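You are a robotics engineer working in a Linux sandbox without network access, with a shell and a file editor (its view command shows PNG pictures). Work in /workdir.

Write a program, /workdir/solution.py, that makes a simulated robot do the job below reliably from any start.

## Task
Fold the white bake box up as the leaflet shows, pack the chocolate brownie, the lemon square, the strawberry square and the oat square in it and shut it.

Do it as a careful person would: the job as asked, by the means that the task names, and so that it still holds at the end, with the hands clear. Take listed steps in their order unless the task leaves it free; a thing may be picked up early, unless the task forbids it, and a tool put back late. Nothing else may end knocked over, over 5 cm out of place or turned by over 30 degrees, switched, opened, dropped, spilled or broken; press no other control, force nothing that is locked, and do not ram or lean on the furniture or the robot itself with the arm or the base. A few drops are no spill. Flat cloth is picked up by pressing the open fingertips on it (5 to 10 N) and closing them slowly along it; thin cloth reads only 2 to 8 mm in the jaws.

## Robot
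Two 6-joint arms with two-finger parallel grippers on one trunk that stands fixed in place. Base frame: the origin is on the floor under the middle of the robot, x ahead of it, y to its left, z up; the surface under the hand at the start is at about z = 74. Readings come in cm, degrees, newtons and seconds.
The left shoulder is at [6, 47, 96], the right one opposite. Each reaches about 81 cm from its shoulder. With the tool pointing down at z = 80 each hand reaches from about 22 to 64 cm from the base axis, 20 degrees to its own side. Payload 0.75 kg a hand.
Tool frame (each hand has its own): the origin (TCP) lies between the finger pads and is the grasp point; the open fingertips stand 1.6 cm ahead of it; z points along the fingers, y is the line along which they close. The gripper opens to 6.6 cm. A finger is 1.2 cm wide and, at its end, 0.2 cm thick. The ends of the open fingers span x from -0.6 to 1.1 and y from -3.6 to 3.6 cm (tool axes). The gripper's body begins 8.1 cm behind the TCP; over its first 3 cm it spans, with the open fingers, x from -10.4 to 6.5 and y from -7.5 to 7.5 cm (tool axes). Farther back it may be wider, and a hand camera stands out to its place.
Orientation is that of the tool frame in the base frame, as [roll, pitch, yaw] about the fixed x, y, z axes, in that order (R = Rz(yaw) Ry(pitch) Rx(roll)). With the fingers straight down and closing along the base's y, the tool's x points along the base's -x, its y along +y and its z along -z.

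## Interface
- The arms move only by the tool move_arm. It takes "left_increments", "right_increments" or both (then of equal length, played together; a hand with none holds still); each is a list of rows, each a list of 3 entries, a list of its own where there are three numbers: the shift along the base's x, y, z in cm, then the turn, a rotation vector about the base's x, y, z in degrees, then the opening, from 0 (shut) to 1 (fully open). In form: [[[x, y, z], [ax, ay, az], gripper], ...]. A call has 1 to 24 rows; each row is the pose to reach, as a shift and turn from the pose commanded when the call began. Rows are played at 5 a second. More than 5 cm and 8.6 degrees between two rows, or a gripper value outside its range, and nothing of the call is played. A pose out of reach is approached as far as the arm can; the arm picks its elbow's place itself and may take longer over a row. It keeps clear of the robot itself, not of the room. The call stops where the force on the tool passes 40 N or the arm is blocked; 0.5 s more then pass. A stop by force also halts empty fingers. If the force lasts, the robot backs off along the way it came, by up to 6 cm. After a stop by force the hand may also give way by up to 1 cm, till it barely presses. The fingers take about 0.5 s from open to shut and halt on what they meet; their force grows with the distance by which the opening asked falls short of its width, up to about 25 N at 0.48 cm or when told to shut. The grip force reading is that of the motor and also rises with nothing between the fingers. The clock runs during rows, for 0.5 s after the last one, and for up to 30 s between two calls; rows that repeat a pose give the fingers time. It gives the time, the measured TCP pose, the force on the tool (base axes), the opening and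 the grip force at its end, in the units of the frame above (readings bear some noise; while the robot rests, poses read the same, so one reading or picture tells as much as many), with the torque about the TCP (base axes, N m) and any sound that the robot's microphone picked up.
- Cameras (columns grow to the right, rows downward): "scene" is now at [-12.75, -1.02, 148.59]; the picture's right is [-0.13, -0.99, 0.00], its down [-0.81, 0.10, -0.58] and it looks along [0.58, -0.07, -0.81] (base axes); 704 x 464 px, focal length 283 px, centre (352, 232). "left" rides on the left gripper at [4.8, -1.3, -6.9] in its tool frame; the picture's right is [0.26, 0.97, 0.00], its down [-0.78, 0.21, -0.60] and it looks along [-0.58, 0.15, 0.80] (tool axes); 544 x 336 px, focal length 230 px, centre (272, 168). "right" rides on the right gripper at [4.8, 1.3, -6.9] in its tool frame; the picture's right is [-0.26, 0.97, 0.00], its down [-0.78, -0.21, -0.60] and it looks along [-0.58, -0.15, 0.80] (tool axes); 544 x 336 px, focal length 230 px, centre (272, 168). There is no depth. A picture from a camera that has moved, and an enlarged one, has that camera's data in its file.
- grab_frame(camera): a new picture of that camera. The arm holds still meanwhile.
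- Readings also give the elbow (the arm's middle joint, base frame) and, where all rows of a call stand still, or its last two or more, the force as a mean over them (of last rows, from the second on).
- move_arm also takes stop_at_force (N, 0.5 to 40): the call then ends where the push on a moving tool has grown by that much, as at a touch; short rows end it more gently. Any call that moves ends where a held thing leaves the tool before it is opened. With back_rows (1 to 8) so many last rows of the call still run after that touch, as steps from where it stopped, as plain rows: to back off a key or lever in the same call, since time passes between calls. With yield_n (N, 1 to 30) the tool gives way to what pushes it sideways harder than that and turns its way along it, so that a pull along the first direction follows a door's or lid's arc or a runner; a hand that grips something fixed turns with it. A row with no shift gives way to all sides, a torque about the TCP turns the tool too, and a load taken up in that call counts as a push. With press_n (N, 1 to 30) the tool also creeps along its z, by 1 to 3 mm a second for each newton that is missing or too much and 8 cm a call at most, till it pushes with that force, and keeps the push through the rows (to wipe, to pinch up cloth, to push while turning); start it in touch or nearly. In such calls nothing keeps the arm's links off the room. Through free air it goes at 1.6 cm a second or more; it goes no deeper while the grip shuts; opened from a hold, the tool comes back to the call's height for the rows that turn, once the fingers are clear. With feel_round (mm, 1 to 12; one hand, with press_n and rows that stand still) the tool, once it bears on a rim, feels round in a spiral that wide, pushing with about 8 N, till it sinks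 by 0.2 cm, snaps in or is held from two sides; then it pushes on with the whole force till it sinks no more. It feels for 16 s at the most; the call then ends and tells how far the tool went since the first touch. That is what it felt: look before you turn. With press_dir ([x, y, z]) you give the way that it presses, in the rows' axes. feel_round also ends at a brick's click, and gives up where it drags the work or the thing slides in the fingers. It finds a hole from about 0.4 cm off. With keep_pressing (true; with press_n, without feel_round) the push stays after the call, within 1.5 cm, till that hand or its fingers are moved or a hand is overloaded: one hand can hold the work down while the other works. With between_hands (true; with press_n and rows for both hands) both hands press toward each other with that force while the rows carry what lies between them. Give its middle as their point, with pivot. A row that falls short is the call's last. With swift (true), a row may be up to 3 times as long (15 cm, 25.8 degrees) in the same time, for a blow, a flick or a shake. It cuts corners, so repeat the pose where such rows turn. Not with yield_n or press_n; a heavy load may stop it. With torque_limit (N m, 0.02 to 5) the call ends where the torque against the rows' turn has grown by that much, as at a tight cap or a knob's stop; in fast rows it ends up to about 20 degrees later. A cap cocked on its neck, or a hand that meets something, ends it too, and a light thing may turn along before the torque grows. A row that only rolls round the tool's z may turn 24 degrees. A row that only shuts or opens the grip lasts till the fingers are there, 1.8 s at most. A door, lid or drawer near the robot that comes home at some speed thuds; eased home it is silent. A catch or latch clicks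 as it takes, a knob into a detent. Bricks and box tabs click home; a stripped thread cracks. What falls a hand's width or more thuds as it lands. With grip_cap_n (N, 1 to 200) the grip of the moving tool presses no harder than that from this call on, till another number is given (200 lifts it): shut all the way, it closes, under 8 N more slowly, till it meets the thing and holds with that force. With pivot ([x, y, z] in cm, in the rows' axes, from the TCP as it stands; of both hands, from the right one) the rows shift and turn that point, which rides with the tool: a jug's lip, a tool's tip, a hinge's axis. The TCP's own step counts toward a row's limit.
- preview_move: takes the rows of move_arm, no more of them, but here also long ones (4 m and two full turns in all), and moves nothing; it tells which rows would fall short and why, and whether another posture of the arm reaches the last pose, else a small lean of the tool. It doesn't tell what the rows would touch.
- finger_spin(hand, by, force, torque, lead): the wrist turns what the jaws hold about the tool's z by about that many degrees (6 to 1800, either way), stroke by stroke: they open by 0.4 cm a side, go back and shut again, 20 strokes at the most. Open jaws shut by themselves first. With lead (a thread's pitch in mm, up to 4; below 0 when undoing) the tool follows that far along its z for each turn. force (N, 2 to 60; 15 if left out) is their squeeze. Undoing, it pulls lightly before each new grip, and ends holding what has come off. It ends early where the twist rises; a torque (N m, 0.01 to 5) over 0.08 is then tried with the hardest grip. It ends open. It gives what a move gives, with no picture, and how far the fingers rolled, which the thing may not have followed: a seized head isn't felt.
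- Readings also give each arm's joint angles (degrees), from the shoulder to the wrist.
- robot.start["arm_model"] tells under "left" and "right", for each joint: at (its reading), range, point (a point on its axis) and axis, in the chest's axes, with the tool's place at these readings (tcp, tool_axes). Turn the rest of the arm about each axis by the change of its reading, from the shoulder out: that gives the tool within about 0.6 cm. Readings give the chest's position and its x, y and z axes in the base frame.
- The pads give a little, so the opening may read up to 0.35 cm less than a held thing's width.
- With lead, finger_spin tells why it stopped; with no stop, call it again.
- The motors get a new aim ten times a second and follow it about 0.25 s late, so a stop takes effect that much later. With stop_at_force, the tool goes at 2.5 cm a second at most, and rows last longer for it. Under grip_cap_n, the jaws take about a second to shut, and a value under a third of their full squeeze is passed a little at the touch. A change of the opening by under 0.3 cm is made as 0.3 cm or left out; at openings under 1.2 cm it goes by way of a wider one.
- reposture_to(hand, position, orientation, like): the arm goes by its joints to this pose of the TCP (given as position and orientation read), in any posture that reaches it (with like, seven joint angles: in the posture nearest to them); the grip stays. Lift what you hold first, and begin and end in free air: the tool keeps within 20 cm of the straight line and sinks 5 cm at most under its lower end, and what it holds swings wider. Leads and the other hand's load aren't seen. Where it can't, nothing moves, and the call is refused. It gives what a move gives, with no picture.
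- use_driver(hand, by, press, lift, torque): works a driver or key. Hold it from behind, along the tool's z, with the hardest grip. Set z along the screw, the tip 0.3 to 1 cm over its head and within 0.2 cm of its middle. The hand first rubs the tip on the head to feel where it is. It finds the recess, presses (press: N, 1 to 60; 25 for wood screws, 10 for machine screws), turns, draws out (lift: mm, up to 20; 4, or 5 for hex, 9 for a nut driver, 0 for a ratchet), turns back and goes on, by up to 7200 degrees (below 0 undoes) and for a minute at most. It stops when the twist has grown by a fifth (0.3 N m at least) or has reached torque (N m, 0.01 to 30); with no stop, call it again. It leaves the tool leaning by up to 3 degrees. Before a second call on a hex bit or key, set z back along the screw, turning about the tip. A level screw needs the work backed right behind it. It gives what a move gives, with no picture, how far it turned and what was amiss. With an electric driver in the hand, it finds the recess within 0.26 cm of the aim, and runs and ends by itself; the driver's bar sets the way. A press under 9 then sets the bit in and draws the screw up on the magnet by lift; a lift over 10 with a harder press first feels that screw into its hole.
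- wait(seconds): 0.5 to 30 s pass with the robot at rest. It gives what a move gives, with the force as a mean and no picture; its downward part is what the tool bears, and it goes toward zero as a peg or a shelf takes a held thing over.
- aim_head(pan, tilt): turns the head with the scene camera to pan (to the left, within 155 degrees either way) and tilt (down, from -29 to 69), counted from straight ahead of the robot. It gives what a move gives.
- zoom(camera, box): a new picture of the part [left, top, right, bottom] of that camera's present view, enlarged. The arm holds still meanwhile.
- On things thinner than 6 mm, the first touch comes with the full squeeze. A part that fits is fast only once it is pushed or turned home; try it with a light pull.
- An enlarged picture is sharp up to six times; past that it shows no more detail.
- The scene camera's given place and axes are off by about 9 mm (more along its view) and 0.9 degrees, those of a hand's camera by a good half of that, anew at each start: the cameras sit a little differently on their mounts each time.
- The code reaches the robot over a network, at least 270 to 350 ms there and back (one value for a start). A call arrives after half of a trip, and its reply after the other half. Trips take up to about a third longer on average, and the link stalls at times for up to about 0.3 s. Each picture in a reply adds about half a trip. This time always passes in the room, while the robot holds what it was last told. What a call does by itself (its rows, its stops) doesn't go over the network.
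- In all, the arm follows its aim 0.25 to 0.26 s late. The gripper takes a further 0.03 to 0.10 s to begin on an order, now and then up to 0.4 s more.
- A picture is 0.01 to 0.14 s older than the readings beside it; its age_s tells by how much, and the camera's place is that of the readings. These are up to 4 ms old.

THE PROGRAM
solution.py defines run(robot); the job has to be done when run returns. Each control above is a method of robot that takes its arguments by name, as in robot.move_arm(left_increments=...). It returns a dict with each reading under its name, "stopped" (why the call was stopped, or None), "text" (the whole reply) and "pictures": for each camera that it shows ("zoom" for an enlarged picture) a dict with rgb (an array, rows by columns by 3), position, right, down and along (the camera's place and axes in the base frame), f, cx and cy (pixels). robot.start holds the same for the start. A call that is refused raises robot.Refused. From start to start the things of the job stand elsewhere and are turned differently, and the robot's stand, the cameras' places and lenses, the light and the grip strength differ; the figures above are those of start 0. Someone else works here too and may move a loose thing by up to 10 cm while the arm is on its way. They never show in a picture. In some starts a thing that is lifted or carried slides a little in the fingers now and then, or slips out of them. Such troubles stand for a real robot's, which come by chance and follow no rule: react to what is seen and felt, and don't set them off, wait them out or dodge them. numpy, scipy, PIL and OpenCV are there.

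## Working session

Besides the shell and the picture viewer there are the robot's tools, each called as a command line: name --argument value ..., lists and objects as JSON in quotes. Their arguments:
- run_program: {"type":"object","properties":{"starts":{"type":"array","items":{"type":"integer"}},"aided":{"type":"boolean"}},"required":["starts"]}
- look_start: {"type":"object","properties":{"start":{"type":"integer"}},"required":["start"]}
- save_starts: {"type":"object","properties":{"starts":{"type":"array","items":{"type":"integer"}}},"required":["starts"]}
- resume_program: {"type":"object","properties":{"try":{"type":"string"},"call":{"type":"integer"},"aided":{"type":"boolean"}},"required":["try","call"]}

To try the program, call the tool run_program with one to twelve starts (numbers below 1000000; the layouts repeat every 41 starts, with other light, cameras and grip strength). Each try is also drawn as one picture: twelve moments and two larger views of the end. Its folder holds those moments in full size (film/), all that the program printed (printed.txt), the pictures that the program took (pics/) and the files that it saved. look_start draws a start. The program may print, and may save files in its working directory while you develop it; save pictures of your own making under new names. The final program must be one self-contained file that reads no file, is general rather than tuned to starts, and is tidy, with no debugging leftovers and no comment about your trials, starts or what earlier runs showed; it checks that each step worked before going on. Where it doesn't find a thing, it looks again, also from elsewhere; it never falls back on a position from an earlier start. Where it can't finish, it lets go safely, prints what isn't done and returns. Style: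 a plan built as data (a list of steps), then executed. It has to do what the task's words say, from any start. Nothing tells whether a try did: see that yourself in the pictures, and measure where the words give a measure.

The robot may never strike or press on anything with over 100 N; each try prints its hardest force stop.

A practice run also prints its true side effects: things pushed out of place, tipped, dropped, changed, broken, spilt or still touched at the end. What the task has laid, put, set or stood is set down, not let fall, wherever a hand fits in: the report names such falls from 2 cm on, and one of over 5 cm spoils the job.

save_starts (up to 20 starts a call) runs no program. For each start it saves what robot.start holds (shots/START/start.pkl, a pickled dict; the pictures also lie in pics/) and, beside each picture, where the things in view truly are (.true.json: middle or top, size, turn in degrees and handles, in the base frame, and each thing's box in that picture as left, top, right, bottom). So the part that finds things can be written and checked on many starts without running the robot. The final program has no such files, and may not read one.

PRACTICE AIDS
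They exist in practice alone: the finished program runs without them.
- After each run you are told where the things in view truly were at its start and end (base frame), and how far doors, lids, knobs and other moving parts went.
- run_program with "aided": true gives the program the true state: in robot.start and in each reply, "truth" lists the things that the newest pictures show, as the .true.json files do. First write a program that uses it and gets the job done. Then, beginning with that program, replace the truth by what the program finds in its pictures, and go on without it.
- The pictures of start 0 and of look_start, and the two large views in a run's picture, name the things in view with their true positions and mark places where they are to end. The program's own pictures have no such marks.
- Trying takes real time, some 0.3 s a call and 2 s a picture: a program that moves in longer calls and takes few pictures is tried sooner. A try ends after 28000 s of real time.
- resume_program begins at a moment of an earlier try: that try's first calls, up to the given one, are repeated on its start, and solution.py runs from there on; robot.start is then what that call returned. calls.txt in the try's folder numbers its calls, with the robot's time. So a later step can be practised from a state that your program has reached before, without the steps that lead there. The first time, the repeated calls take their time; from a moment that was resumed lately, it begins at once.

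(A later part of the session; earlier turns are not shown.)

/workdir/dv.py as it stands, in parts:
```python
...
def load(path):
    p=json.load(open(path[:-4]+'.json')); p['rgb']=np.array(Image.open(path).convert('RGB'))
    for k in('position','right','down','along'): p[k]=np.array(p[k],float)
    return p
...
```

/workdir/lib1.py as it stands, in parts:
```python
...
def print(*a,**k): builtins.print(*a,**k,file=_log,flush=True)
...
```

```bash
cd /workdir; cat src/e_work.py src/f_fold.py
```

```text
# --------------------------------------------------------------------------
# The bench
# --------------------------------------------------------------------------

PLATFORM_FRONT, PLATFORM_TOP = 16.5, 83.3
REST = {hand: Pose(np.array([24.0, 58.0 * s, 101.0]), pointing_down(heading(90 + 32 * s)), FULL_GAP)
        for hand, s in SIDE.items()}


def posture(hand, pose):
    """The joint values for a pose, with the hand not flipped over."""
    q = inverse(hand, pose.tcp, pose.R, np.array([0, 0, 0, 0, 1.5, 0]))
    if q[4] < 0:
        q[3:] = (np.array([q[3] + np.pi, -q[4], q[5] + np.pi]) + np.pi) % (2 * np.pi) - np.pi
    return q


def slack(hand, pose):
    """How far (degrees) the arm stays from its joints' ends and from a straight wrist in a pose."""
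    q = posture(hand, pose)
    if np.linalg.norm(forward(hand, q)[0] - pose.tcp) > 0.05:
        return -30.0
    return np.degrees(min(*(q - JOINT_LOW), *(JOINT_HIGH - q), q[2] - 0.4, q[4] - 0.25, 2.0 - abs(q[3])))


class Bench:
    def __init__(self, robot):
        self.rig = Rig(robot)
        self.sight, self.arms = self.rig.sight, self.rig.arms
        self.overview = None

    # ---- the box's frame

    def axes(self):
        return about_z(np.radians(self.sight.place[2]))

    def at(self, x, y, z=0.0):
        return np.array([*self.sight.place[:2], TABLE]) + self.axes() @ [x, y, z]

    def way(self, x, y):
        return self.axes() @ [x, y, 0.0]

    def on(self, name, point, folds={}):
        """A point of a panel (given on the flat blank) and the panel's axes, as it stands or with other folds."""
        angles = [folds.get(other, self.sight.fold(other)) for other in PANELS]
        R, t = (part[NUMBER[name]] for part in panel_frames(angles))
        return self.at(*(R @ point + t)), self.axes() @ R

    def corners(self):
        return np.array([self.at(*(R @ [*corner, 0] + t)) for panel, R, t in
                         zip(PANELS.values(), *panel_frames(self.sight.folds)) for corner in panel.hull])

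    def clearance(self, hand, pose, but=()):
        """How far the gripper's body stays from the box in a pose, leaving some panels aside."""
        balls = hand_spheres(hand, pose.opening)
        middles, gaps = (balls[:, :3] @ pose.R.T + pose.tcp - self.at(0, 0)) @ self.axes(), []
        for (name, panel), R, t in zip(PANELS.items(), *panel_frames(self.sight.folds)):
            if not set(lineage(name)) & set(but):
                local = (middles - t) @ R
                gaps.append(np.hypot(np.maximum(panel.beyond(local), 0), local[:, 2]) - balls[:, 3])
        return np.min(gaps) - CARD / 2

    # ---- moving

    def move(self, hand, *poses, **options):
        self.rig.move({hand: poses}, **options)

    def home_in(self, hand, within=0.2):
        """Bring a hand that bears little or no load closer to where it was sent."""
        arm = self.arms[hand]
        for _ in range(3):
            if np.linalg.norm(arm.now().tcp - arm.wanted.tcp) > within:
                arm.make_up()
                self.move(hand, arm.wanted)

    def travel(self, hand, goal, height=None):
        """Go up, over by the joints and down to a pose."""
        arm, height = self.arms[hand], height or self.corners()[:, 2].max() - TABLE + 3
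        start, arm.extra = arm.wanted.but(push=np.zeros(3)), np.zeros(6)
        top = max(TABLE + height, min(start.tip[2], goal.tip[2]))
        start, over = (pose.shifted(UP * max(0.0, top - pose.tip[2])) for pose in (start, goal))
        if arm.adrift:
            self.move(hand, start)
            self.rig.settle(hand)
        a, b = inverse(hand, start.tcp, start.R, arm.q_wanted), posture(hand, over)
        path = []
        for share in np.linspace(0, 1, int(np.degrees(abs(b - a).max()) / 6) + 2):
            tcp, R = forward(hand, a + (b - a) * share)
            tip = tcp + R @ fingertip(0, 0)
            tip[2] = max(tip[2], min(top, start.tip[2], over.tip[2]))
            path.append(Pose(tip, R, goal.gap if share > 0.3 else start.gap))
        self.move(hand, *path, goal, step=4.5, spin=8.0, hold=2, free=True)

    # ---- looking

    def look(self, hand=None):
        shot = self.rig.shot(hand) if hand else self.rig.close_up(self.overview, self.corners())
        self.last_shot = shot
        return self.sight.see(shot)

    def find_box(self):
        self.rig.take(self.rig.robot.aim_head(pan=0, tilt=52))
        for hand in SIDE:
            self.travel(hand, REST[hand], 24)
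        self.overview = self.rig.shot()
        self.sight.search(self.overview)
        if not self.look():
            raise Trouble("the box was not found")

    def viewpoints(self, hand, count):
        """Varied poses from which a hand's camera sees much of the blank's outline."""
        lens = Shot(self.rig.robot.start["pictures"][hand], hand, {h: Arm(h, self.sight, self.rig.robot.start) for h in SIDE})
        edges = np.array([self.at(*point) for point in EDGE_POINT])
        random, poses = np.random.default_rng(1), []
        for _ in range(4000):
            R = leaning(heading(random.uniform(0, 360)), random.uniform(0, 35)) @ pointing_down(heading(random.uniform(0, 360)))
            pose = Pose(np.array([random.uniform(24, 48), random.uniform(-25, 55), TABLE + random.uniform(7, 17)]), R)
            seen = ((edges - pose.tcp) @ R - lens.p) @ lens.R
            uv = lens.pixels(seen)
            shown = (uv > 10).all(1) & (uv < [534, 115]).all(1) & (seen[:, 2] < 40)
            if shown.sum() < 110 or slack(hand, pose) < 6:
                continue
            balls = arm_spheres(hand, posture(hand, pose), FULL_GAP)
            if (balls[:, 0] + balls[:, 3]).max() < 54 and (balls[:21, 0] - balls[:21, 3]).min() > PLATFORM_FRONT + 2:
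                poses.append(pose)
        joints = np.array([posture(hand, pose) for pose in poses]) * [3, 2, 2, 1.5, 1.5, 1]
        chosen = [0]
        while len(chosen) < min(count, len(poses)):
            chosen.append(np.argmax(np.linalg.norm(joints[:, None] - joints[chosen], axis=2).min(1)))
        return [poses[k] for k in sorted(chosen, key=lambda k: joints[k, 5])]

    def calibrate(self):
        """Learn the arms' and cameras' errors from views of the flat blank."""
        shots, fresh = [self.last_shot], Sight()
        fresh.expect_place(self.sight.place, 2.0)
        for hand in SIDE:
            for pose in self.viewpoints(hand, 10):
                self.travel(hand, pose, 12)
                if self.look(hand):
                    shots.append(self.last_shot)
            self.travel(hand, REST[hand], 24)
        self.sight.x, self.sight.P, _ = fresh.refine(shots, self.sight.x)

    # ---- sliding the box

    def slide(self, hand, goal, spot, force=18):
        """Press both fingertips on a spot of the box and take it to a place (x, y, yaw).

        The box only turns with the fingers while it slides, so a short way is made longer by a detour.
        """
        start = self.sight.place
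        spare = max(0.0, abs(goal[2] - start[2]) / 1.5 - np.linalg.norm((goal - start)[:2])) / 2
        places = [start, (start + goal) / 2 + [0, spare, 0], goal]

        def pose_at(place):
            box = about_z(np.radians(place[2]))
            return Pose(np.array([*place[:2], TABLE]) + box @ [*spot, CARD], pointing_down(-box[:, 0]))

        poses = [pose_at(place) for place in places]
        self.travel(hand, poses[0].shifted(UP * 3))
        self.move(hand, poses[0].shifted(UP * 0.3), poses[0].but(push=-force * UP), step=1.2)
        path = []
        for a, b in zip(poses, poses[1:]):
            push = force * (0.45 * unit(b.tip - a.tip) - UP)
            path += [a.but(push=push), b.but(push=push)]
        self.move(hand, *path, poses[-1].but(push=-force * UP), step=1.5, spin=3, hold=2)
        state(self, 'slid', hand)
        self.move(hand, poses[-1].shifted(UP * 0.5), poses[-1].shifted(UP * 8))
        self.sight.expect_place(goal, 1.0)


# --------------------------------------------------------------------------
# Folding
# --------------------------------------------------------------------------

def best_closing(hand, along, poses_for):
    """Of the two ways round that the fingers can close along a line, the one that suits the arm."""
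    return max((along, -along), key=lambda c: min(slack(hand, pose) for pose in poses_for(c)))


def sine(degrees):
    return np.sin(np.radians(degrees))


def cosine(degrees):
    return np.cos(np.radians(degrees))


@dataclass
class Lever:
    """One finger stands on the box a little inside a crease; the other bears on the panel beyond it.

    While the hand rolls over the standing finger, the panel's edge clings to the other one's pad.
    Once the panel stands steeply enough to the pad, it slides, and closing the fingers folds it on.
    """
    middle: np.ndarray    # of the crease
    out: np.ndarray
    length: float
    start: float
    inset: float
    side: int = 1         # which finger stands
    SLIDES = 55

    def clinging(self, roll):
        rise = sine(self.start) + self.inset / self.length * sine(roll)
        return max(self.start, roll + np.degrees(np.arcsin(min(sine(self.SLIDES + 1), rise))))

    def farthest(self, roll):
        if self.clinging(roll) - roll < self.SLIDES:
            return self.clinging(roll)
        return roll + np.degrees(np.arccos(max(-1.0, (0.45 - self.inset * cosine(roll)) / self.length)))

    def width(self, roll, angle):
        """The opening that holds the panel at an angle."""
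        if angle - roll < 90:
            return self.inset * cosine(roll) + self.length * cosine(angle - roll) + CARD / 2 * sine(angle - roll)
        return (self.inset * sine(angle) + CARD / 2) / sine(angle - roll)

    def pose(self, roll, angle=None, press=0.0):
        """The hand at a roll, open or holding the panel at an angle."""
        tip = self.middle - self.out * self.inset + UP * (CARD / 2 + 0.2 * sine(max(roll, 0)))
        pose = Pose(tip, leaning(-self.out, roll) @ pointing_down(-self.side * self.out), side=self.side, push=-press * UP)
        if angle is None:
            return pose
        width = min(FULL_GAP, self.width(roll, angle))
        return pose.but(width=width, gap=width - 1.3 * (angle - roll < self.SLIDES))


def lever_for(bench, crease, edge_panel, edge, side=1):
    panel = PANELS[crease]
    middle, out = bench.at(*panel.crease[:2], CARD / 2), bench.way(*panel.out[:2])
    chord = bench.on(edge_panel, edge)[0] - middle
    reach, rise = chord @ out, chord[2]
    inset = min(4.6, FULL_GAP - 0.45 - max(reach, 0) - 0.04 * rise)
    return Lever(middle, out, np.hypot(reach, rise), bearing([reach, rise]), inset, side)


def widest_roll(bench, hand, lever, crease, goal):
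    """How far the hand can roll before the arm runs out of reach or the gripper meets the box."""
    for roll in range(42, 20, -2):
        poses = [lever.pose(0), lever.pose(roll / 2), lever.pose(roll, min(goal, lever.farthest(roll)))]
        if min(slack(hand, pose) for pose in poses) > 3 and bench.clearance(hand, poses[-1], [crease]) > 0.3:
            break
    return roll


def stroke(bench, hand, crease, edge_panel, edge, goal, tilt=-3.0):
    """Lever a panel toward an angle."""
    arm = bench.arms[hand]
    lever = max((lever_for(bench, crease, edge_panel, edge, side) for side in (-1, 1)),
                key=lambda option: min(slack(hand, option.pose(roll)) for roll in (0, 15, 30)))
    bench.travel(hand, lever.pose(0).shifted(UP * 7))
    bench.check(hand)
    lever = lever_for(bench, crease, edge_panel, edge, lever.side)
    roll, first = widest_roll(bench, hand, lever, crease, goal), min(0.0, 0.15 * lever.start + tilt)
    wanted = np.interp(lever.start, [10, 45], [26, 19])
    stand = lever.pose(first)
    bench.move(hand, stand.shifted(UP * 1.5), stand.shifted(UP * 0.8), step=2, hold=2)
    bench.home_in(hand, 0.25)
    bench.move(hand, stand.shifted(UP * 0.1), lever.pose(first, press=wanted + 3), step=0.9, hold=2)
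    miss = (arm.now(lever.side).tip - stand.tip) * [1, 1, 0]
    lever.inset -= miss @ lever.out
    lever.middle += miss - lever.out * (miss @ lever.out)

    def press():
        return np.clip(-arm.wanted.push[2] + 0.7 * (wanted - arm.force[2]), wanted - 6, wanted + 14)

    with suppress(Trouble):
        bench.move(hand, lever.pose(first, lever.start, press()), jaw=0.4, hold=4, grip_cap_n=13)
        state(bench, f'{AB(crease)} pinch {lever.start:.0f} d{lever.inset:.1f} r{roll}', hand)
        for reached in np.linspace(3, roll, 6):
            angle = min(goal, lever.clinging(reached))
            bench.move(hand, lever.pose(reached, angle, press()), spin=2, jaw=0.3, hold=0, grip_cap_n=9)
            if arm.width < lever.width(reached, angle) - 1.1:
                break
        state(bench, f' rolled {reached:.0f} {angle:.0f} w{lever.width(reached, angle):.2f}', hand)
        last = min(goal, lever.farthest(reached))
        while angle + 1 < last and arm.width < lever.width(reached, angle) + 0.35:
            angle = min(angle + 20, last)
            bench.move(hand, lever.pose(reached, angle, press()), jaw=0.35, hold=2, grip_cap_n=14)
            state(bench, f' to {angle:.0f} w{lever.width(reached, angle):.2f}', hand)
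    with suppress(Trouble):
        reached = np.degrees(np.arcsin(arm.now().R[:, 2] @ lever.out))
        eased = lever.pose(reached, press=9).but(gap=arm.width + 0.3)
        bench.move(hand, eased, eased, lever.pose(0.7 * reached, press=9), lever.pose(2, press=6), jaw=0.45, hold=0)
    bench.move(hand, lever.pose(2).shifted(UP * 0.8), lever.pose(0).shifted(UP * 7))


def hands_apart(poses):
    """The gap between the two arms in these poses."""
    a, b = (arm_spheres(hand, posture(hand, pose), pose.opening) for hand, pose in poses.items())
    return (np.linalg.norm(a[:, None, :3] - b[:, :3], axis=2) - a[:, None, 3] - b[:, 3]).min()


def holding_pose(bench, spot, others):
    """How the right hand best presses both fingertips on a flat spot while the left goes through some poses."""
    def merit(pose):
        return min(slack("right", pose) / 3, bench.clearance("right", pose), 4,
                   *(hands_apart({"right": pose, "left": other}) for other in others))

    poses = []
    for lean in (15, 25, 35, 42):
        for toward in map(heading, range(-150, -49, 15)):
            for s in (-1, 1):
                R = leaning(toward, lean) @ pointing_down(s * np.cross(UP, toward))
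                poses.append(Pose(spot + UP * (CARD + 0.6 * sine(lean)), R))
    best = max(poses, key=merit)
    log('holder', merit(best), best.R[:, 2], best.R[:, 0])
    return best


def hold_down(bench, pose, force=22):
    bench.travel("right", pose.shifted(UP * 4))
    bench.move("right", pose.shifted(UP * 0.3), pose.but(push=-force * UP), step=1.2, hold=2)


def let_go(bench):
    pose = bench.arms["right"].wanted.but(push=np.zeros(3))
    bench.move("right", pose.shifted(UP * 0.6), pose.shifted(UP * 6), step=2)
    bench.travel("right", REST["right"])


def flank(R, direction, height):
    """How far a finger stands out from its pad's middle in a direction, at a height over its tip."""
    x, y, _ = abs(direction @ R)
    return x * (0.6 + 0.25 * height) + y * (0.2 + 0.38 * height)


def sweep_poses(bench, name, R, angles):
    """The shut fingers, upright, as they push a panel that hangs on a flat one through these angles."""
    panel, poses = PANELS[name], []
    middle, out = bench.at(*panel.crease[:2], CARD / 2), bench.way(*panel.out[:2])
    for angle in angles:
        top = panel.length * sine(angle)
        z = top - 1.3 * sine(max(90, angle))
        at_face = (z * cosine(angle) + CARD / 2) / sine(angle) + flank(R, out, 0)
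        at_edge = panel.length * cosine(angle) + CARD / 2 * sine(angle) + flank(R, out, top - z)
        poses.append(Pose(middle + out * max(at_face, at_edge) + UP * z, R, 0.0))
    return poses


def sweep(bench, name, R, goal, force):
    start, out = bench.sight.fold(name), bench.way(*PANELS[name].out[:2])
    poses = sweep_poses(bench, name, R, [start, *np.linspace(start + 15, goal, 11)])
    low = min(1.4, poses[0].tip[2] - TABLE - 0.7) * (start < 65)
    before = poses[0].shifted(out * (0.8 + 0.38 * low) - UP * low)
    bench.travel("left", before.shifted(UP * 3))
    bench.move("left", before, hold=2)
    bench.home_in("left", 0.3)
    bench.move("left", *poses[1:6], hold=0)
    state(bench, f' sweep', "left")
    bench.move("left", *poses[6:], poses[-1].but(push=-force * (out * sine(goal) - UP * cosine(goal))), hold=3)
    state(bench, f' sweep', "left")
    back = sweep_poses(bench, name, R, np.linspace(goal, 70, 7))
    bench.move("left", *back, back[-1].shifted(out * 0.5 + UP * 4))


def ear_poses(bench, name, angles, pinch):
    """A finger takes an ear round its crease.

    At first that is the outer finger, low down, where it hardly bends the side wall. To pinch, it is the
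    inner one, and the outer one backs the side wall up.
    """
    panel, depth = PANELS[name], 2.0 if pinch else 3.4
    sign = int(np.sign(panel.crease[0]))
    top = bench.on(panel.parent, [sign * 12.85, panel.crease[1], 0])[0]
    hinge = bench.on(panel.parent, [sign * (12.85 - depth * (not pinch)), panel.crease[1], 0])[0]
    along, inward = bench.way(*panel.out[:2]), bench.way(-sign, 0)
    R, poses = pointing_down(sign * inward), []
    for angle in angles:
        radial = along * cosine(angle) + inward * sine(angle)
        outer = along * sine(angle) - inward * cosine(angle)
        back = 0.2 + 0.38 * depth
        if pinch:
            corner = radial * 2.7 + (inward if angle < 90 else radial) * back + inward * np.interp(angle, [60, 95, 130, 160], [0, -0.5, -0.5, 0])
        else:
            corner = radial * 3.4 + (radial - inward) * back * 0.5 * (angle > 90) - inward * np.interp(angle, [20, 70], [0, 0.6])
        tip = hinge + corner + along * (0.6 + 0.25 * depth) * np.interp(angle, [0, 15], [0.5, 1]) + outer * CARD / 2
        tip[2] = top[2] - depth
        gap = (tip - hinge) @ inward + CARD / 2 + np.interp(angle, [60, 90, 120], [3, 1.0, 0])
        poses.append(Pose(tip, R, min(FULL_GAP, gap), sign) if pinch else Pose(tip, R, FULL_GAP, -sign))
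    return poses


def fold_ear(bench, name, goal):
    start = bench.sight.fold(name)
    pinch = start > 35
    goal = goal if pinch else 110
    poses = ear_poses(bench, name, [start - 20, *np.linspace(start, goal, 11)], pinch)
    bench.travel("left", poses[0].shifted(UP * 5))
    bench.move("left", poses[0], hold=2)
    bench.home_in("left", 0.3)
    bench.move("left", *poses[1:], jaw=0.6, hold=2, grip_cap_n=15)
    state(bench, f' ear', "left")
    back = ear_poses(bench, name, np.linspace(goal, 0.59 * goal - 22, 5), pinch)
    bench.move("left", *back, back[-1].shifted(UP * 5), jaw=0.8)
```

```bash
cd /workdir; cat src/dev.py exp.py; cat src/c_sight.py
```

```text
import pickle, builtins, os
np.set_printoptions(precision=2,suppress=True,linewidth=170)
_log=open('log.txt','w')
def log(*a,**k): builtins.print(*a,**k,file=_log,flush=True)
class Spy:
    def __init__(s,robot,n=0): s.r=robot; s.n=n; s.start=robot.start; s.Refused=robot.Refused; s.truth={}; s.note(robot.start)
    def note(s,r):
        for t in r.get('truth',[]): s.truth[t['name'].replace('white bake box','').strip() or 'box']=t
    def __getattr__(s,k):
        def f(**a):
            r=getattr(s.r,k)(**a); s.n+=k!='preview_move'; s.note(r)
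            ex=[l for l in r['text'].split('\n') if not l.startswith(('time','left_','right_','chest','head','left joints','right joints'))]
            ex=[l for l in ex if not l.startswith('stops so far')]
            if ex and k not in('grab_frame','zoom'): log('  !!',s.n,' '.join(ex)[:200])
            return r
        return f
AB=lambda k:''.join(w[0] for w in k.split()) if k!='lid' else k
def tangles(B): return {k:t['now'] for k,t in B.rig.robot.truth.items() if 'now' in t}
def state(B,tag='',h=None):
    T=B.rig.robot.truth; b=T.get('box'); s=''
    if h:
        a=B.arms[h]; n=a.now(a.wanted.side); RB=B.axes()
        f=lambda v,p:','.join('%.*f'%(p,x) for x in v); s='tip %s e %s w%.2f g%.0f F%s'%(f((n.tip-B.at(0,0))@RB,1),f((n.tcp-a.wanted.tcp)@RB,1),a.width,a.grip,f(np.array(B.rig.reply[h+'_ft_force'])@RB,0))
    if b: s+=' box %s%s'%(','.join('%.1f'%x for x in np.r_[b['centre'][:2],b['yaw']]-B.sight.place),' z%.1f t%d'%(b['centre'][2],b['tilt']) if b['tilt'] or b['centre'][2]>74.25 else '')
    now={AB(k):round(v) for k,v in tangles(B).items()}; old=getattr(B,'_old',{}); B._old=now
    log(B.rig.robot.n,tag,s,' '.join('%s=%d'%(k,v) for k,v in now.items() if v!=old.get(k,0)))
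def cheat(B,place=False):
    for k,v in tangles(B).items(): B.sight.expect_fold(k,v,.3)
def save(B,name):
    r=B.rig.robot; B.rig.robot=None; rep=B.rig.reply; B.rig.reply={k:v for k,v in rep.items() if k!='pictures'}
    D=dict(B={k:v for k,v in vars(B).items() if k not in('rig','sight','arms','overview','last_shot') and not callable(v)},sight=vars(B.sight),arms={h:{k:(vars(v) if k=='wanted' else v) for k,v in vars(a).items() if k!='sight'} for h,a in B.arms.items()},overview=vars(B.overview),n=r.n,truth=r.truth)
    pickle.dump(D,open(name+'.pkl','wb')); B.rig.robot=r; log('SAVED',name,'call',r.n)
def jt(B,h):
    a=B.arms[h]; tcp,R,ax,pt=chain(h,a.q_read); r=B.rig.reply
    return -(np.cross(ax,(tcp-pt)/100)@r[h+'_ft_force']+ax@r[h+'_torque'])
def restore(B,path):
    D=pickle.load(open('/workdir/runs/'+path+'.pkl','rb')); vars(B).update(D['B']); vars(B.sight).update(D['sight'])
    for h,a in D['arms'].items(): 
        if a['trim'].shape[0]==3: t=a['trim']; a['trim']=np.array([t[2]-t[0],t[2]+t[0]])/2; a['direction']=a['direction']*1.
        a.pop('side_force',0); a.setdefault('extra',np.zeros(6)); vars(B.arms[h]).update(a); B.arms[h].wanted=Pose(**a['wanted'])
    B.overview=Shot.__new__(Shot); vars(B.overview).update(D['overview']); B.rig.robot.n=D['n']; B.rig.robot.truth={**D['truth'],**B.rig.robot.truth}
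def observe(B,tip,toward,lean=35,h='right'):
    R=leaning(-toward,lean)@pointing_down(np.cross(UP,toward)*1.0)
    if (R[:,0]@toward)>0: R=leaning(-toward,lean)@pointing_down(-np.cross(UP,toward))
    B.travel(h,Pose(np.array(tip,float),R),14)
def peek(B,name,target,size=5,h='right'):
    L=vars(Spy).get('L') or {}; Spy.L=L
    if h and h not in L: L[h]=B.rig.shot(h)
    lens=L[h] if h else B.overview
    if h: lens.arms={k:(a.q_read,a.width) for k,a in B.arms.items()}
    R,p=B.sight.camera(lens); s=(target-p)@R; uv=lens.pixels(s); W,H=lens.grey.shape[::-1]; hw=min(W/2,size*lens.f/s[2]); half=np.array([hw,hw*H/W]); uv=np.clip(uv,half,[W,H]-half)
    im=B.rig.robot.zoom(camera=h or 'scene',box=[*(uv-half),*(uv+half)])['pictures']['zoom']['rgb'].copy()
    cv2.putText(im,name,(4,22),0,.8,(0,255,0),2); B._pk=getattr(B,'_pk',0)+1; cv2.imwrite('pk%02d.png'%B._pk,im[...,::-1])
def keep(B,tag,h=None):
    shot=B.rig.shot(h) if h else B.rig.close_up(B.overview,B.corners())
    os.makedirs('keep',exist_ok=True)
    pickle.dump(dict(shot={k:v for k,v in vars(shot).items() if k not in('grey','blocked')},x=B.sight.x,P=B.sight.P,truth=B.rig.robot.truth),open('keep/%03d_%s_%s.pkl'%(B.rig.robot.n,tag,h),'wb'))
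def sync(B,s=.7): cheat(B); B.sight.expect_place(B.sight.place,s)
def run(robot):
    B=Bench(Spy(robot))
    try: main(B)
    except Exception:
        import traceback; log(' | '.join(l.strip()[-90:] for l in traceback.format_exc().split('\n') if 'File' in l or not l.startswith(' '))[-500:])
        if os.getcwd()=='/tmp/mock': raise
        state(B,'crash')
JR=[]
_play=Rig.play
def _p(s,arms,rows,o):
    try: _play(s,arms,rows,o)
    finally:
        for a in arms:
            tcp,R,ax,pt=chain(a.hand,a.q_read); r=s.reply; h=a.hand
            JR.append(dict(n=s.robot.n,h=h,q=a.q_read,qc=inverse(h,*a.command,a.q_read),t=-(np.cross(ax,(tcp-pt)/100)@r[h+'_ft_force']+ax@r[h+'_torque']),d=a.direction,push=a.wanted.push,g=gravity_torques(h,a.q),trim=a.trim.copy()))
        pickle.dump(JR,open('jr.pkl','wb'))
Rig.play=_p
def _check(B,h):
    shot=B.rig.shot(h); os.makedirs('keep',exist_ok=True)
    pickle.dump(dict(shot={k:v for k,v in vars(shot).items() if k not in('grey','blocked')},x=B.sight.x.copy(),P=B.sight.P.copy(),truth=dict(B.rig.robot.truth)),open('keep/%03d_%s.pkl'%(B.rig.robot.n,h),'wb'))
    cheat(B); b=B.rig.robot.truth.get('box')
    if b and hasattr(B,'gauge'): B.sight.expect_place(np.r_[b['centre'][:2],b['yaw']]+B.gauge,.15)
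    else: B.sight.expect_place(B.sight.place,.6)
    ok=B.sight.see(shot)
    if not ok: log('  look failed',shot.found)
Bench.check=_check
def gauge(B):
    b=B.rig.robot.truth.get('box'); B.gauge=(B.sight.place-np.r_[b['centre'][:2],b['yaw']])*[1,1,0] if b else np.zeros(3)

def crease(B,h,name,ep,edge,target,tries=7,goal=None):
    for k in range(tries):
        stroke(B,h,name,ep,np.array([*edge,0.]),goal or (target+7)/.59,-3)
        B.check(h); a=lever_for(B,name,ep,np.array([*edge,0.])).start; state(B,' rest %.0f'%a)
        if os.getcwd()=='/tmp/mock': break
        if a>target-4: break
EARS=['left back ear','right back ear','left front ear','right front ear']
MOCK=os.getcwd()=='/tmp/mock'
def main(B):
    restore(B,'051_start4/station'); h='left'
    crease(B,h,'right side','right side',(13,0),38,5,95)
    crease(B,h,'left side','left side',(-13,0),38,5,95)
    if MOCK: [B.sight.expect_fold(n,40,.1) for n in ('left side','right side')]
    R=pointing_down(B.way(-1,0))
    others=[p for n in EARS[2:] for p in ear_poses(B,n,[-20,45,90,110],False)]+sweep_poses(B,'right side',R,[60,160])
    save(B,'levered')
    hp=holding_pose(B,B.at(0,-16.3),others)
    hold_down(B,hp); state(B,'hold','right')
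    for n,f in (('right side',14),('left side',20)):
        if MOCK: B.sight.expect_fold(n,40,.1)
        sweep(B,n,R,155,f); B.check(h); state(B,'rest','right')
    keep(B,'sides'); save(B,'held')
    for n in EARS:
        for k in range(4):
            fold_ear(B,n,165 if 'back' in n else 132); B.check(h); state(B,'rest '+n)
            if MOCK: B.sight.expect_fold(n,55+30*k,.1)
            if B.sight.fold(n)>(78 if 'back' in n else 63): break
    keep(B,'ears')
    let_go(B); B.check(h); state(B,'free'); peek(B,'ears',B.at(0,0,2),18,None)
    save(B,'ears')

# --------------------------------------------------------------------------
# Seeing the box
# --------------------------------------------------------------------------

FINGER_HULL = [(1.7, (-0.6, 0.9), (-0.1, 0.3)), (-3.8, (-1.9, 2.2), (-0.2, 2.3)), (-6.0, (-2.5, 2.6), (-1.0, 3.6))]


def sample(image, uv):
    if not uv.size:
        return np.zeros(uv.shape[:-1] + image.shape[2:], image.dtype)
    rows = np.float32(uv).reshape(len(uv), -1, 2)
    values = cv2.remap(image, rows[..., 0], rows[..., 1], cv2.INTER_LINEAR, borderMode=cv2.BORDER_REPLICATE)
    return values.reshape(uv.shape[:-1] + image.shape[2:])


class Shot:
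    """A picture, with its camera and with the arms as they stood."""

    def __init__(self, picture, hand, arms):
        self.hand, self.rgb = hand, picture["rgb"]
        self.f, self.centre = picture["f"], np.array([picture["cx"], picture["cy"]]) - 0.5
        self.R = Rotation.from_matrix(np.transpose([picture["right"], picture["down"], picture["along"]])).as_matrix()
        self.p = np.array(picture["position"], float)
        self.arms = {name: (arm.q_read, arm.width) for name, arm in arms.items()}
        grey = cv2.GaussianBlur(self.rgb.astype(np.float32).mean(2), (0, 0), 0.8)
        self.grey = grey / np.float32(np.percentile(grey, 95))
        self.blocked = np.zeros(grey.shape, np.uint8)
        if hand:
            tcp, R = forward(hand, arms[hand].q_read)
            self.R, self.p = R.T @ self.R, (self.p - tcp) @ R

    def pixels(self, seen):
        """Where points that are given in the camera's frame lie in the picture."""
        return seen[..., :2] / np.maximum(seen[..., 2:], 0.5) * self.f + self.centre

    def rays(self, every):
        """The directions of a grid of pixels in the camera's frame."""
        v, u = np.mgrid[:self.grey.shape[0]:every, :self.grey.shape[1]:every] + (every - 1) / 2
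        return unit(np.dstack([u - self.centre[0], v - self.centre[1], np.full(u.shape, self.f)]))

    def clear(self, uv):
        inside = (uv > 2).all(-1) & (uv < np.array(self.grey.shape[::-1]) - 3).all(-1)
        return inside & (sample(self.blocked, uv) == 0)


class Sight:
    """One estimate, with its uncertainty, of the arms' and cameras' errors and of the box's place and folds.

    Each arm has six joint offsets and a turn and shift of its camera; the scene camera has a turn and shift.
    """
    PART = {"left": slice(0, 12), "right": slice(12, 24), "scene": slice(24, 30), "place": slice(30, 33),
            "folds": slice(33, 33 + len(PANELS))}
    SHAKE = np.array([0.002] * 3 + [0.04] * 3)

    def __init__(self):
        arm = np.r_[np.radians([1, 1, 1, 3, 2, 3]), [0.006] * 3, [0.4] * 3]
        spread = np.r_[arm, arm, [0.012] * 3, [0.8] * 3, 2, 2, 3, [0.01] * len(PANELS)]
        self.x, self.P = np.zeros(len(spread)), np.diag(spread ** 2)

    def offsets(self, hand):
        return self.x[self.PART[hand]][:6]

    @property
    def place(self):
        return self.x[self.PART["place"]].copy()

    @property
    def folds(self):
        return self.x[self.PART["folds"]].copy()

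    def fold(self, name):
        return self.folds[NUMBER[name]]

    def forget(self, index, value, spread):
        self.x[index] = value
        self.P[index], self.P[:, index] = 0, 0
        self.P[index, index] = np.square(spread)

    def expect_place(self, place, spread):
        self.forget(np.r_[self.PART["place"]], place, [spread, spread, 2.5 * spread])

    def expect_fold(self, name, angle, spread):
        self.forget(self.PART["folds"].start + NUMBER[name], angle, spread)

    def camera(self, shot, x=None):
        """The true axes and place of a shot's camera in the base frame."""
        x = self.x if x is None else x
        error = x[self.PART[shot.hand or "scene"]]
        if not shot.hand:
            return rotation(error[:3]) @ shot.R, shot.p + error[3:]
        tcp, R = forward(shot.hand, shot.arms[shot.hand][0] + error[:6])
        return R @ rotation(error[6:9]) @ shot.R, tcp + R @ (shot.p + error[9:])

    def eye(self, shot, x):
        """The same in the box's frame."""
        (R, p), place = self.camera(shot, x), x[self.PART["place"]]
        box = about_z(np.radians(place[2]))
        return box.T @ R, (p - [*place[:2], TABLE]) @ box

    def eye_slopes(self, shot, x):
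        """How the camera's turn, its shift and the folds follow each entry of the estimate."""
        R, p = self.eye(shot, x)
        slopes = np.zeros((6 + len(PANELS), len(x)))
        slopes[6:, self.PART["folds"]] = np.eye(len(PANELS))
        for k in np.r_[self.PART[shot.hand or "scene"], self.PART["place"]]:
            moved, shifted = self.eye(shot, x + 1e-4 * np.eye(len(x))[k])
            slopes[:6, k] = np.r_[(R.T @ moved)[[2, 0, 1], [1, 2, 0]], shifted - p] / 1e-4
        return slopes

    def block_arms(self, shot):
        """Mark the parts of the picture that the robot covers."""
        R, p = self.camera(shot)
        shot.blocked[:] = 0
        for hand, (q, width) in shot.arms.items():
            q = q + self.offsets(hand)
            if hand == shot.hand:
                tcp, axes = forward(hand, q)
                for s in (-1, 1):
                    rings = [[(x, s * (y + width / 2), z) for x in xs for y in ys] for z, xs, ys in FINGER_HULL]
                    for a, b in zip(rings, rings[1:]):
                        seen = (np.linspace(a, b, 6).reshape(-1, 3) @ axes.T + tcp - p) @ R
                        cv2.fillConvexPoly(shot.blocked, cv2.convexHull(np.int32(shot.pixels(seen))), 1)
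                continue
            balls = arm_spheres(hand, q, width)
            seen = (balls[:, :3] - p) @ R
            tangent = np.sqrt(np.maximum((seen ** 2).sum(1) - (balls[:, 3] + 0.7) ** 2, 0))
            shot.blocked |= cv2.resize(np.uint8((shot.rays(4) @ seen.T > tangent).any(2)), shot.grey.shape[::-1])
        shot.blocked = cv2.dilate(shot.blocked, np.ones((11, 11), np.uint8))

    @staticmethod
    def outline(shot, R, p, folds):
        """The cut edges as the camera sees them: points, pixels, outward normals there, and which are in view."""
        frames = panel_frames(folds)
        turns, shifts = frames[0][EDGE_PANEL], frames[1][EDGE_PANEL]
        face = np.sign(((p - shifts) * turns[:, :, 2]).sum(1))
        points = np.einsum("nij,nj->ni", turns, EDGE_POINT + np.outer(face, UP * CARD / 2)) + shifts
        out = np.einsum("nij,nj->ni", turns, EDGE_OUT)
        seen = (points - p) @ R
        uv = shot.pixels(seen)
        normal = unit((shot.pixels(seen + 0.05 * np.cross(out, turns[:, :, 2]) @ R) - uv)[:, ::-1] * [1, -1])
        normal *= np.sign((normal * (shot.pixels(seen + 0.05 * out @ R) - uv)).sum(1))[:, None]
        return points, uv, normal, (seen[:, 2] > 2) & ~hidden_by_panels(points, EDGE_PANEL, p, frames)

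    def rough_fit(self, shot, x):
        """The likeliest of many guesses at where the camera stands to the box."""
        R, p = self.eye(shot, x)
        points, _, normal, shown = self.outline(shot, R, p, x[self.PART["folds"]])
        points, normal, slopes = points[shown], normal[shown], self.eye_slopes(shot, x)[:6]
        spread = slopes @ self.P @ slopes.T + np.diag(self.SHAKE ** 2)
        root, random = np.linalg.cholesky(spread), np.random.default_rng(0)
        pixels_per_cm = shot.f / np.median(np.linalg.norm(points - p, axis=1))
        best = np.zeros(6)
        for scale, blur in ((1.2, 0.5), (0.4, 0.3), (0.15, 0.15)):
            soft = cv2.GaussianBlur(np.minimum(shot.grey, 0.7), (0, 0), max(1.5, blur * pixels_per_cm))
            slope = np.dstack([cv2.Sobel(soft, -1, 1, 0), cv2.Sobel(soft, -1, 0, 1)])
            draws = np.vstack([best, best + scale * random.standard_normal((700, 6))])
            moves = draws @ root.T
            uv = shot.pixels((points - p - moves[:, None, 3:]) @ (R @ rotation(moves[:, :3])))
            score = (np.maximum(-(sample(slope, uv) * normal).sum(-1), 0) * shot.clear(uv)).sum(1)
            best = draws[np.argmax(score * (1 - 0.004 * (draws ** 2).sum(1)))]
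        return x + self.P @ slopes.T @ np.linalg.solve(spread, root @ best)

    def match(self, shot, x, reach):
        """Pair edge points with the steps from light to dark that lie within reach (pixels) of them."""
        _, uv, normal, shown = self.outline(shot, *self.eye(shot, x), x[self.PART["folds"]])
        which = np.flatnonzero(shown & shot.clear(uv))
        uv, normal, steps = uv[which], normal[which], np.arange(-reach - 1, reach + 1.1, 0.5)
        profile = sample(shot.grey, uv[:, None] + steps[:, None] * normal[:, None])
        drop, steps = profile[:, :-4] - profile[:, 4:], steps[2:-2]
        k = np.clip(np.argmax(drop * np.exp(-0.5 * (steps / reach) ** 2), 1), 1, len(steps) - 2)
        a, b, c = (drop[np.arange(len(k)), k + i] for i in (-1, 0, 1))
        offset = steps[k] + 0.5 * np.clip((a - c) / (2 * (a - 2 * b + c) - 1e-9), -1, 1)
        return which, uv + offset[:, None] * normal, normal, np.clip(b / 0.15, 0, 1) ** 2

    def equations(self, shot, x, matched, reach):
        """The normal equations of one shot's matches, and each match's weight."""
        which, targets, normal, strength = matched
        (R, p), folds = self.eye(shot, x), x[self.PART["folds"]]
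        points, (turns, shifts) = self.outline(shot, R, p, folds)[0][which], panel_frames(folds)
        seen = (points - p) @ R
        miss = ((shot.pixels(seen) - targets) * normal).sum(1)
        pull = shot.f / seen[:, 2:] * np.c_[normal, -(normal * seen[:, :2]).sum(1) / seen[:, 2]]
        axes = np.einsum("kij,kj->ki", turns, [panel.axis for panel in PANELS.values()])
        creases = np.einsum("kij,kj->ki", turns, [panel.crease for panel in PANELS.values()]) + shifts
        swing = np.radians(np.cross(axes, points[:, None] - creases)) * CARRIES[EDGE_PANEL[which], :, None]
        J = np.c_[np.cross(pull, seen), -pull @ R.T, np.einsum("ni,nki->nk", pull @ R.T, swing)]
        noise = np.hypot(0.8, 0.04 * np.linalg.norm(pull, axis=1))
        weight = strength / (1 + (miss / (noise * reach / 4)) ** 2) ** 2
        A, b = J.T @ (J * (weight / noise ** 2)[:, None]), J.T @ (weight * miss / noise ** 2)
        shake = self.SHAKE * (1 if shot.hand else 0.05)
        loss = A[:, :6] @ np.linalg.inv(A[:6, :6] + np.diag(shake ** -2))
        slopes = self.eye_slopes(shot, x)
        return slopes.T @ (A - loss @ A[:6]) @ slopes, slopes.T @ (b - loss @ b[:6]), weight

    def refine(self, shots, x):
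        """The estimate that best fits the shots and what is known, its uncertainty, and the last shot's weights."""
        known = np.linalg.inv(self.P)
        for reach in (10, 7, 5, 4, 4):
            matches = [self.match(shot, x, reach) for shot in shots]
            for _ in range(2):
                parts = [self.equations(shot, x, m, reach) for shot, m in zip(shots, matches)]
                total = known + sum(part[0] for part in parts)
                x = x - np.linalg.solve(total, known @ (x - self.x) + sum(part[1] for part in parts))
        return x, np.linalg.inv(total), parts[-1][2]

    def see(self, shot):
        """Take a shot in, if the box is found in it."""
        self.block_arms(shot)
        x, P, weight = self.refine([shot], self.rough_fit(shot, self.x))
        shot.found = (weight > 0.3).sum(), len(weight)
        if (weight > 0.3).sum() < max(25, 0.5 * len(weight)):
            return False
        self.x, self.P = x, (P + P.T) / 2
        return True

    def top_view(self, shot, height, scale, x_range=(10, 90), y_range=(-70, 90)):
        """The picture laid onto a level plane, rows along the base's x, and each pixel's place."""
        R, p = self.camera(shot)
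        x, y = np.meshgrid(np.arange(*x_range, 1 / scale), np.arange(*y_range, 1 / scale), indexing="ij")
        places = np.dstack([x, y, np.full(x.shape, height)])
        uv = shot.pixels((places - p) @ R)
        return sample(shot.rgb, uv).astype(np.float32), shot.clear(uv), places

    def search(self, shot):
        """Find the flat blank anywhere on the table by its light shape on dark ground."""
        self.block_arms(shot)
        rgb, clear, places = self.top_view(shot, TABLE + CARD, 2)
        grey = rgb.min(2)
        light = np.float32(np.clip(3.5 * grey / np.percentile(grey[clear], 97) - 1.75, -0.5, 0.5) * clear)
        best = (-np.inf, None)
        for yaw in range(-90, 91, 2):
            shape = np.zeros((161, 161), np.uint8)
            for panel in PANELS.values():
                corners = panel.outline @ about_z(np.radians(yaw))[:2, :2].T * 2 + 80
                cv2.fillPoly(shape, [np.int32(np.round(corners[:, ::-1]))], 1)
            rim = cv2.dilate(shape, np.ones((9, 9), np.uint8)) - shape
            score = cv2.filter2D(light, -1, np.float32(shape / shape.sum() - rim / rim.sum()),
                                 borderType=cv2.BORDER_CONSTANT)
            at = np.unravel_index(np.argmax(score), score.shape)
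            if score[at] > best[0]:
                best = (score[at], (*places[at][:2], yaw))
        self.expect_place(best[1], 1.0)
```

```bash
cd /workdir; ls; ls runs | tail -12; ls runs/054_start4 runs/054_start4/film; cat runs/054_start4/log.txt | cut -c1-150 | tail -40
```

```text
__pycache__
calfit.pkl
dv.py
exp.py
kin.py
last.sh
lib1.py
mk.sh
mock.py
mont.py
old
pics
runs
shots
solution.py
src
start0
t1.py
t2.py
t3.py
t4.py
t5.py
t6.py
vis.py
045_start8
046_start8
047_start8
048_start8
049_start8
050_start14
050_start4
050_start6
051_start4
052_start4
053_start4
054_start4
runs/054_start4:
calls.txt
film
film.png
held.pkl
jr.pkl
keep
levered.pkl
log.txt
pics
printed.txt
solution.py

runs/054_start4/film:
00_228s.png
01_242s.png
02_256s.png
03_285s.png
04_303s.png
05_319s.png
06_337s.png
07_356s.png
08_377s.png
09_420s.png
10_444s.png
11_459s.png
93 rs pinch 0 d1.1 r42 tip 7.2,-0.0,0.2 e 0.2,-0.0,-0.1 w5.92 g11 F1,-1,23 box 0.6,0.1,0.7 
99  rolled 42 51 w5.65 tip 7.2,-0.0,0.4 e 0.1,0.0,-0.2 w5.24 g7 F10,-1,22 box 0.4,0.1,0.7 rs=50
102  rest 23  box 0.4,0.1,0.4 rs=23
107 rs pinch 23 d1.7 r42 tip 6.6,-0.1,0.2 e 0.0,-0.0,-0.1 w5.92 g11 F-0,-0,23 box 0.5,0.1,0.4 rs=24
113  rolled 42 81 w5.13 tip 6.7,-0.1,0.4 e 0.1,0.0,-0.3 w4.60 g6 F6,1,20 box 0.3,0.1,0.4 rs=77
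116  rest 39  box 0.3,0.1,0.2 rs=39
121 ls pinch 0 d1.1 r42 tip -7.4,0.2,0.2 e -0.2,0.0,-0.0 w5.68 g13 F1,-4,24 box 0.4,0.1,-0.2 
127  rolled 42 51 w5.64 tip -7.4,0.2,0.4 e -0.2,0.0,-0.2 w5.24 g7 F-11,5,29 box 0.4,0.1,-0.2 ls=50
130  rest 22  box 0.5,0.1,-0.0 ls=22
135 ls pinch 22 d1.4 r42 tip -7.0,0.2,0.3 e -0.1,0.0,-0.0 w5.72 g13 F1,-2,17 box 0.3,0.1,-0.0 
141  rolled 42 77 w5.13 tip -7.0,0.2,0.4 e -0.2,0.1,-0.2 w4.72 g8 F-10,3,28 box 0.4,0.1,-0.0 ls=74
144  rest 36  box 0.5,0.1,-0.4 ls=36
SAVED levered call 144
holder 0.7080211053756138 [-0.    0.67 -0.74] [-0.    0.74  0.67]
147 hold tip -0.2,-16.4,0.6 e -0.1,-0.1,-0.1 w6.60 g0 F-1,-3,19 box 0.6,0.1,-0.4 
151  sweep tip 9.1,0.3,3.8 e 0.4,0.3,0.2 w0.00 g0 F8,-2,-3 box 0.4,0.1,0.6 rs=88 bw=-1
152  sweep tip 5.9,0.2,2.2 e 0.4,0.2,0.5 w0.00 g0 F9,-0,9 box 0.3,0.2,0.6 rfe=-5 rs=139 bw=0 rbe=-5
  look failed (np.int64(24), 30)
154 rest tip -0.1,-16.4,0.6 e -0.2,-0.0,-0.1 w6.60 g0 F-3,-4,19 box 0.5,0.2,0.0 rfe=-1 rs=75 rbe=-1
157  sweep tip -9.1,0.0,4.2 e -0.3,0.0,0.5 w0.00 g0 F-10,7,18 box 0.9,0.1,-1.0 ls=80
158  sweep tip -5.3,-0.1,2.1 e 0.2,-0.1,0.4 w0.00 g0 F-11,2,17 box 1.0,0.1,-1.0 ls=142 lbe=-11 lfe=-10
160 rest tip -0.2,-16.4,0.6 e -0.0,-0.1,-0.1 w6.60 g0 F-3,-6,19 box 0.5,0.2,-0.1 ls=78 lbe=-1 lfe=-1
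SAVED held call 161
164  ear tip -5.8,8.9,1.4 e -0.0,0.3,0.1 w6.56 g0 F-3,4,2 box 0.5,0.2,-0.1 ls=80 lbe=128
166 rest left back ear  box 0.7,0.1,0.5 lbe=67
169  ear tip -7.9,6.2,2.9 e 0.0,0.2,0.2 w1.24 g1 F2,-0,-4 box 0.7,0.1,0.5 ls=76 lbe=168
171 rest left back ear  box 0.5,0.1,0.2 ls=72 lbe=89
174  ear tip 5.9,9.0,1.4 e 0.0,0.4,0.1 w6.56 g0 F-4,5,3 box 0.5,0.1,0.2 rs=83 rbe=123
176 rest right back ear  box 0.4,-0.2,-0.0 rbe=63
179  ear tip 8.6,8.4,3.1 e 0.9,2.4,0.3 w1.24 g2 F3,16,8 box 1.1,-0.4,-2.0 rs=79 rbe=101
181 rest right back ear  box 0.4,0.1,-0.1 rs=75 rbe=63
184  ear tip 8.3,6.3,2.6 e -0.1,0.2,-0.1 w1.08 g1 F-6,3,2 box 0.5,0.2,-0.1 rbe=172
186 rest right back ear  box 0.4,0.2,-0.1 rs=68 rbe=91
  !! 188 stopped in row 4 (left hand): the force on the tool passed its limit at 53 N (the readings are from after the stop); the commanded pose is no
Traceback (most recent call last): | File "solution.py", line 1158, in run | File "solution.py", line 1209, in main | File "solution.py", line 1091, i
188 crash  box 0.3,0.2,0.9 z74.5 t2 fw=2 ls=63 bw=-2 lfe=0
```

View /workdir/start0/pics/000_scene.png

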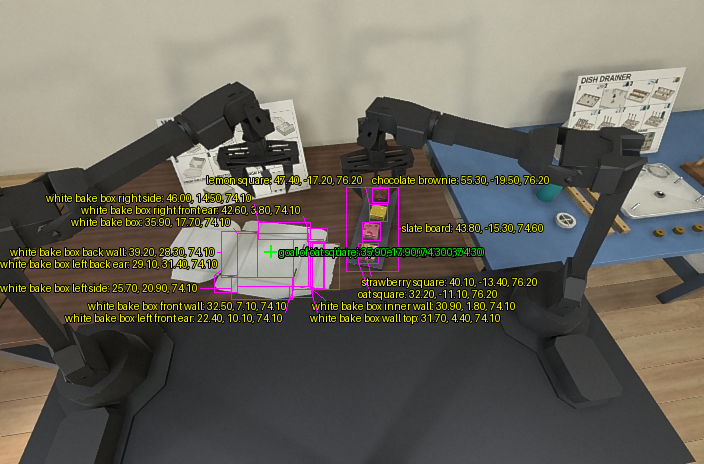

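```bash
cd /workdir; ls runs | head -12; ls runs/001*/ runs/001*/pics | head -30; ls pics | head; cat runs/054_start4/printed.txt | tail -30 | cut -c1-400
```

```text
002_start1
003_start1
004_start15
005_start1
005_start15
005_start8
006_start15
007_start15
008_start15
009_start15
010_start15
011_start15ls: cannot access 'runs/001*/': No such file or directory
ls: cannot access 'runs/001*/pics': No such file or directory
```

View /workdir/runs/054_start4/film/11_459s.png

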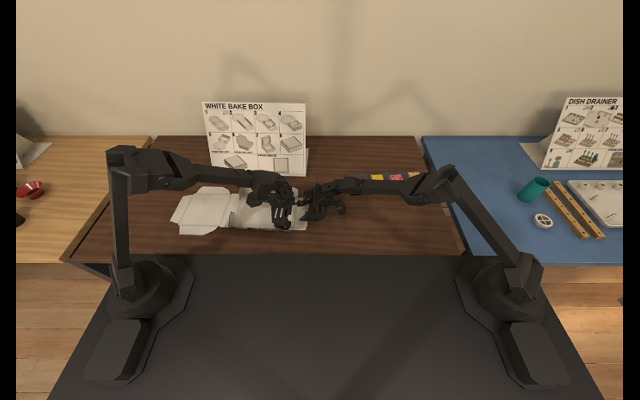

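```bash
cd /workdir; ls runs/002_start1 runs/002_start1/pics runs/003_start1 runs/003_start1/pics| head -50; ls shots/4 shots/4/pics; python3 -c "
import json;d=json.load(open('shots/4/pics/000_scene.true.json'));
for t in d: print({k:v for k,v in t.items() if k not in ('box',)})" | cut -c1-260
```

```text
runs/002_start1:
calls.txt
film
film.png
pics
printed.txt
solution.py

runs/002_start1/pics:
000_left.json
000_left.png
000_right.json
000_right.png
000_scene.json
000_scene.png
003_scene.json
003_scene.png
004_zoom.json
004_zoom.png
005_zoom.json
005_zoom.png
006_zoom.json
006_zoom.png
007_zoom.json
007_zoom.png
008_zoom.json
008_zoom.png
009_zoom.json
009_zoom.png

runs/003_start1:
calls.txt
film
film.png
pics
printed.txt
solution.py

runs/003_start1/pics:
000_left.json
000_left.png
000_right.json
000_right.png
000_scene.json
000_scene.png
004_scene.json
004_scene.png
006_zoom.json
006_zoom.png
007_right.json
shots/4:
pics
start.pkl

shots/4/pics:
000_left.json
000_left.png
000_left.true.json
000_right.json
000_right.png
000_right.true.json
000_scene.json
000_scene.png
000_scene.true.jsonTraceback (most recent call last):
  File "<string>", line 3, in <module>
    for t in d: print({k:v for k,v in t.items() if k not in ('box',)})
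                                      ^^^^^^^
AttributeError: 'str' object has no attribute 'items'
```

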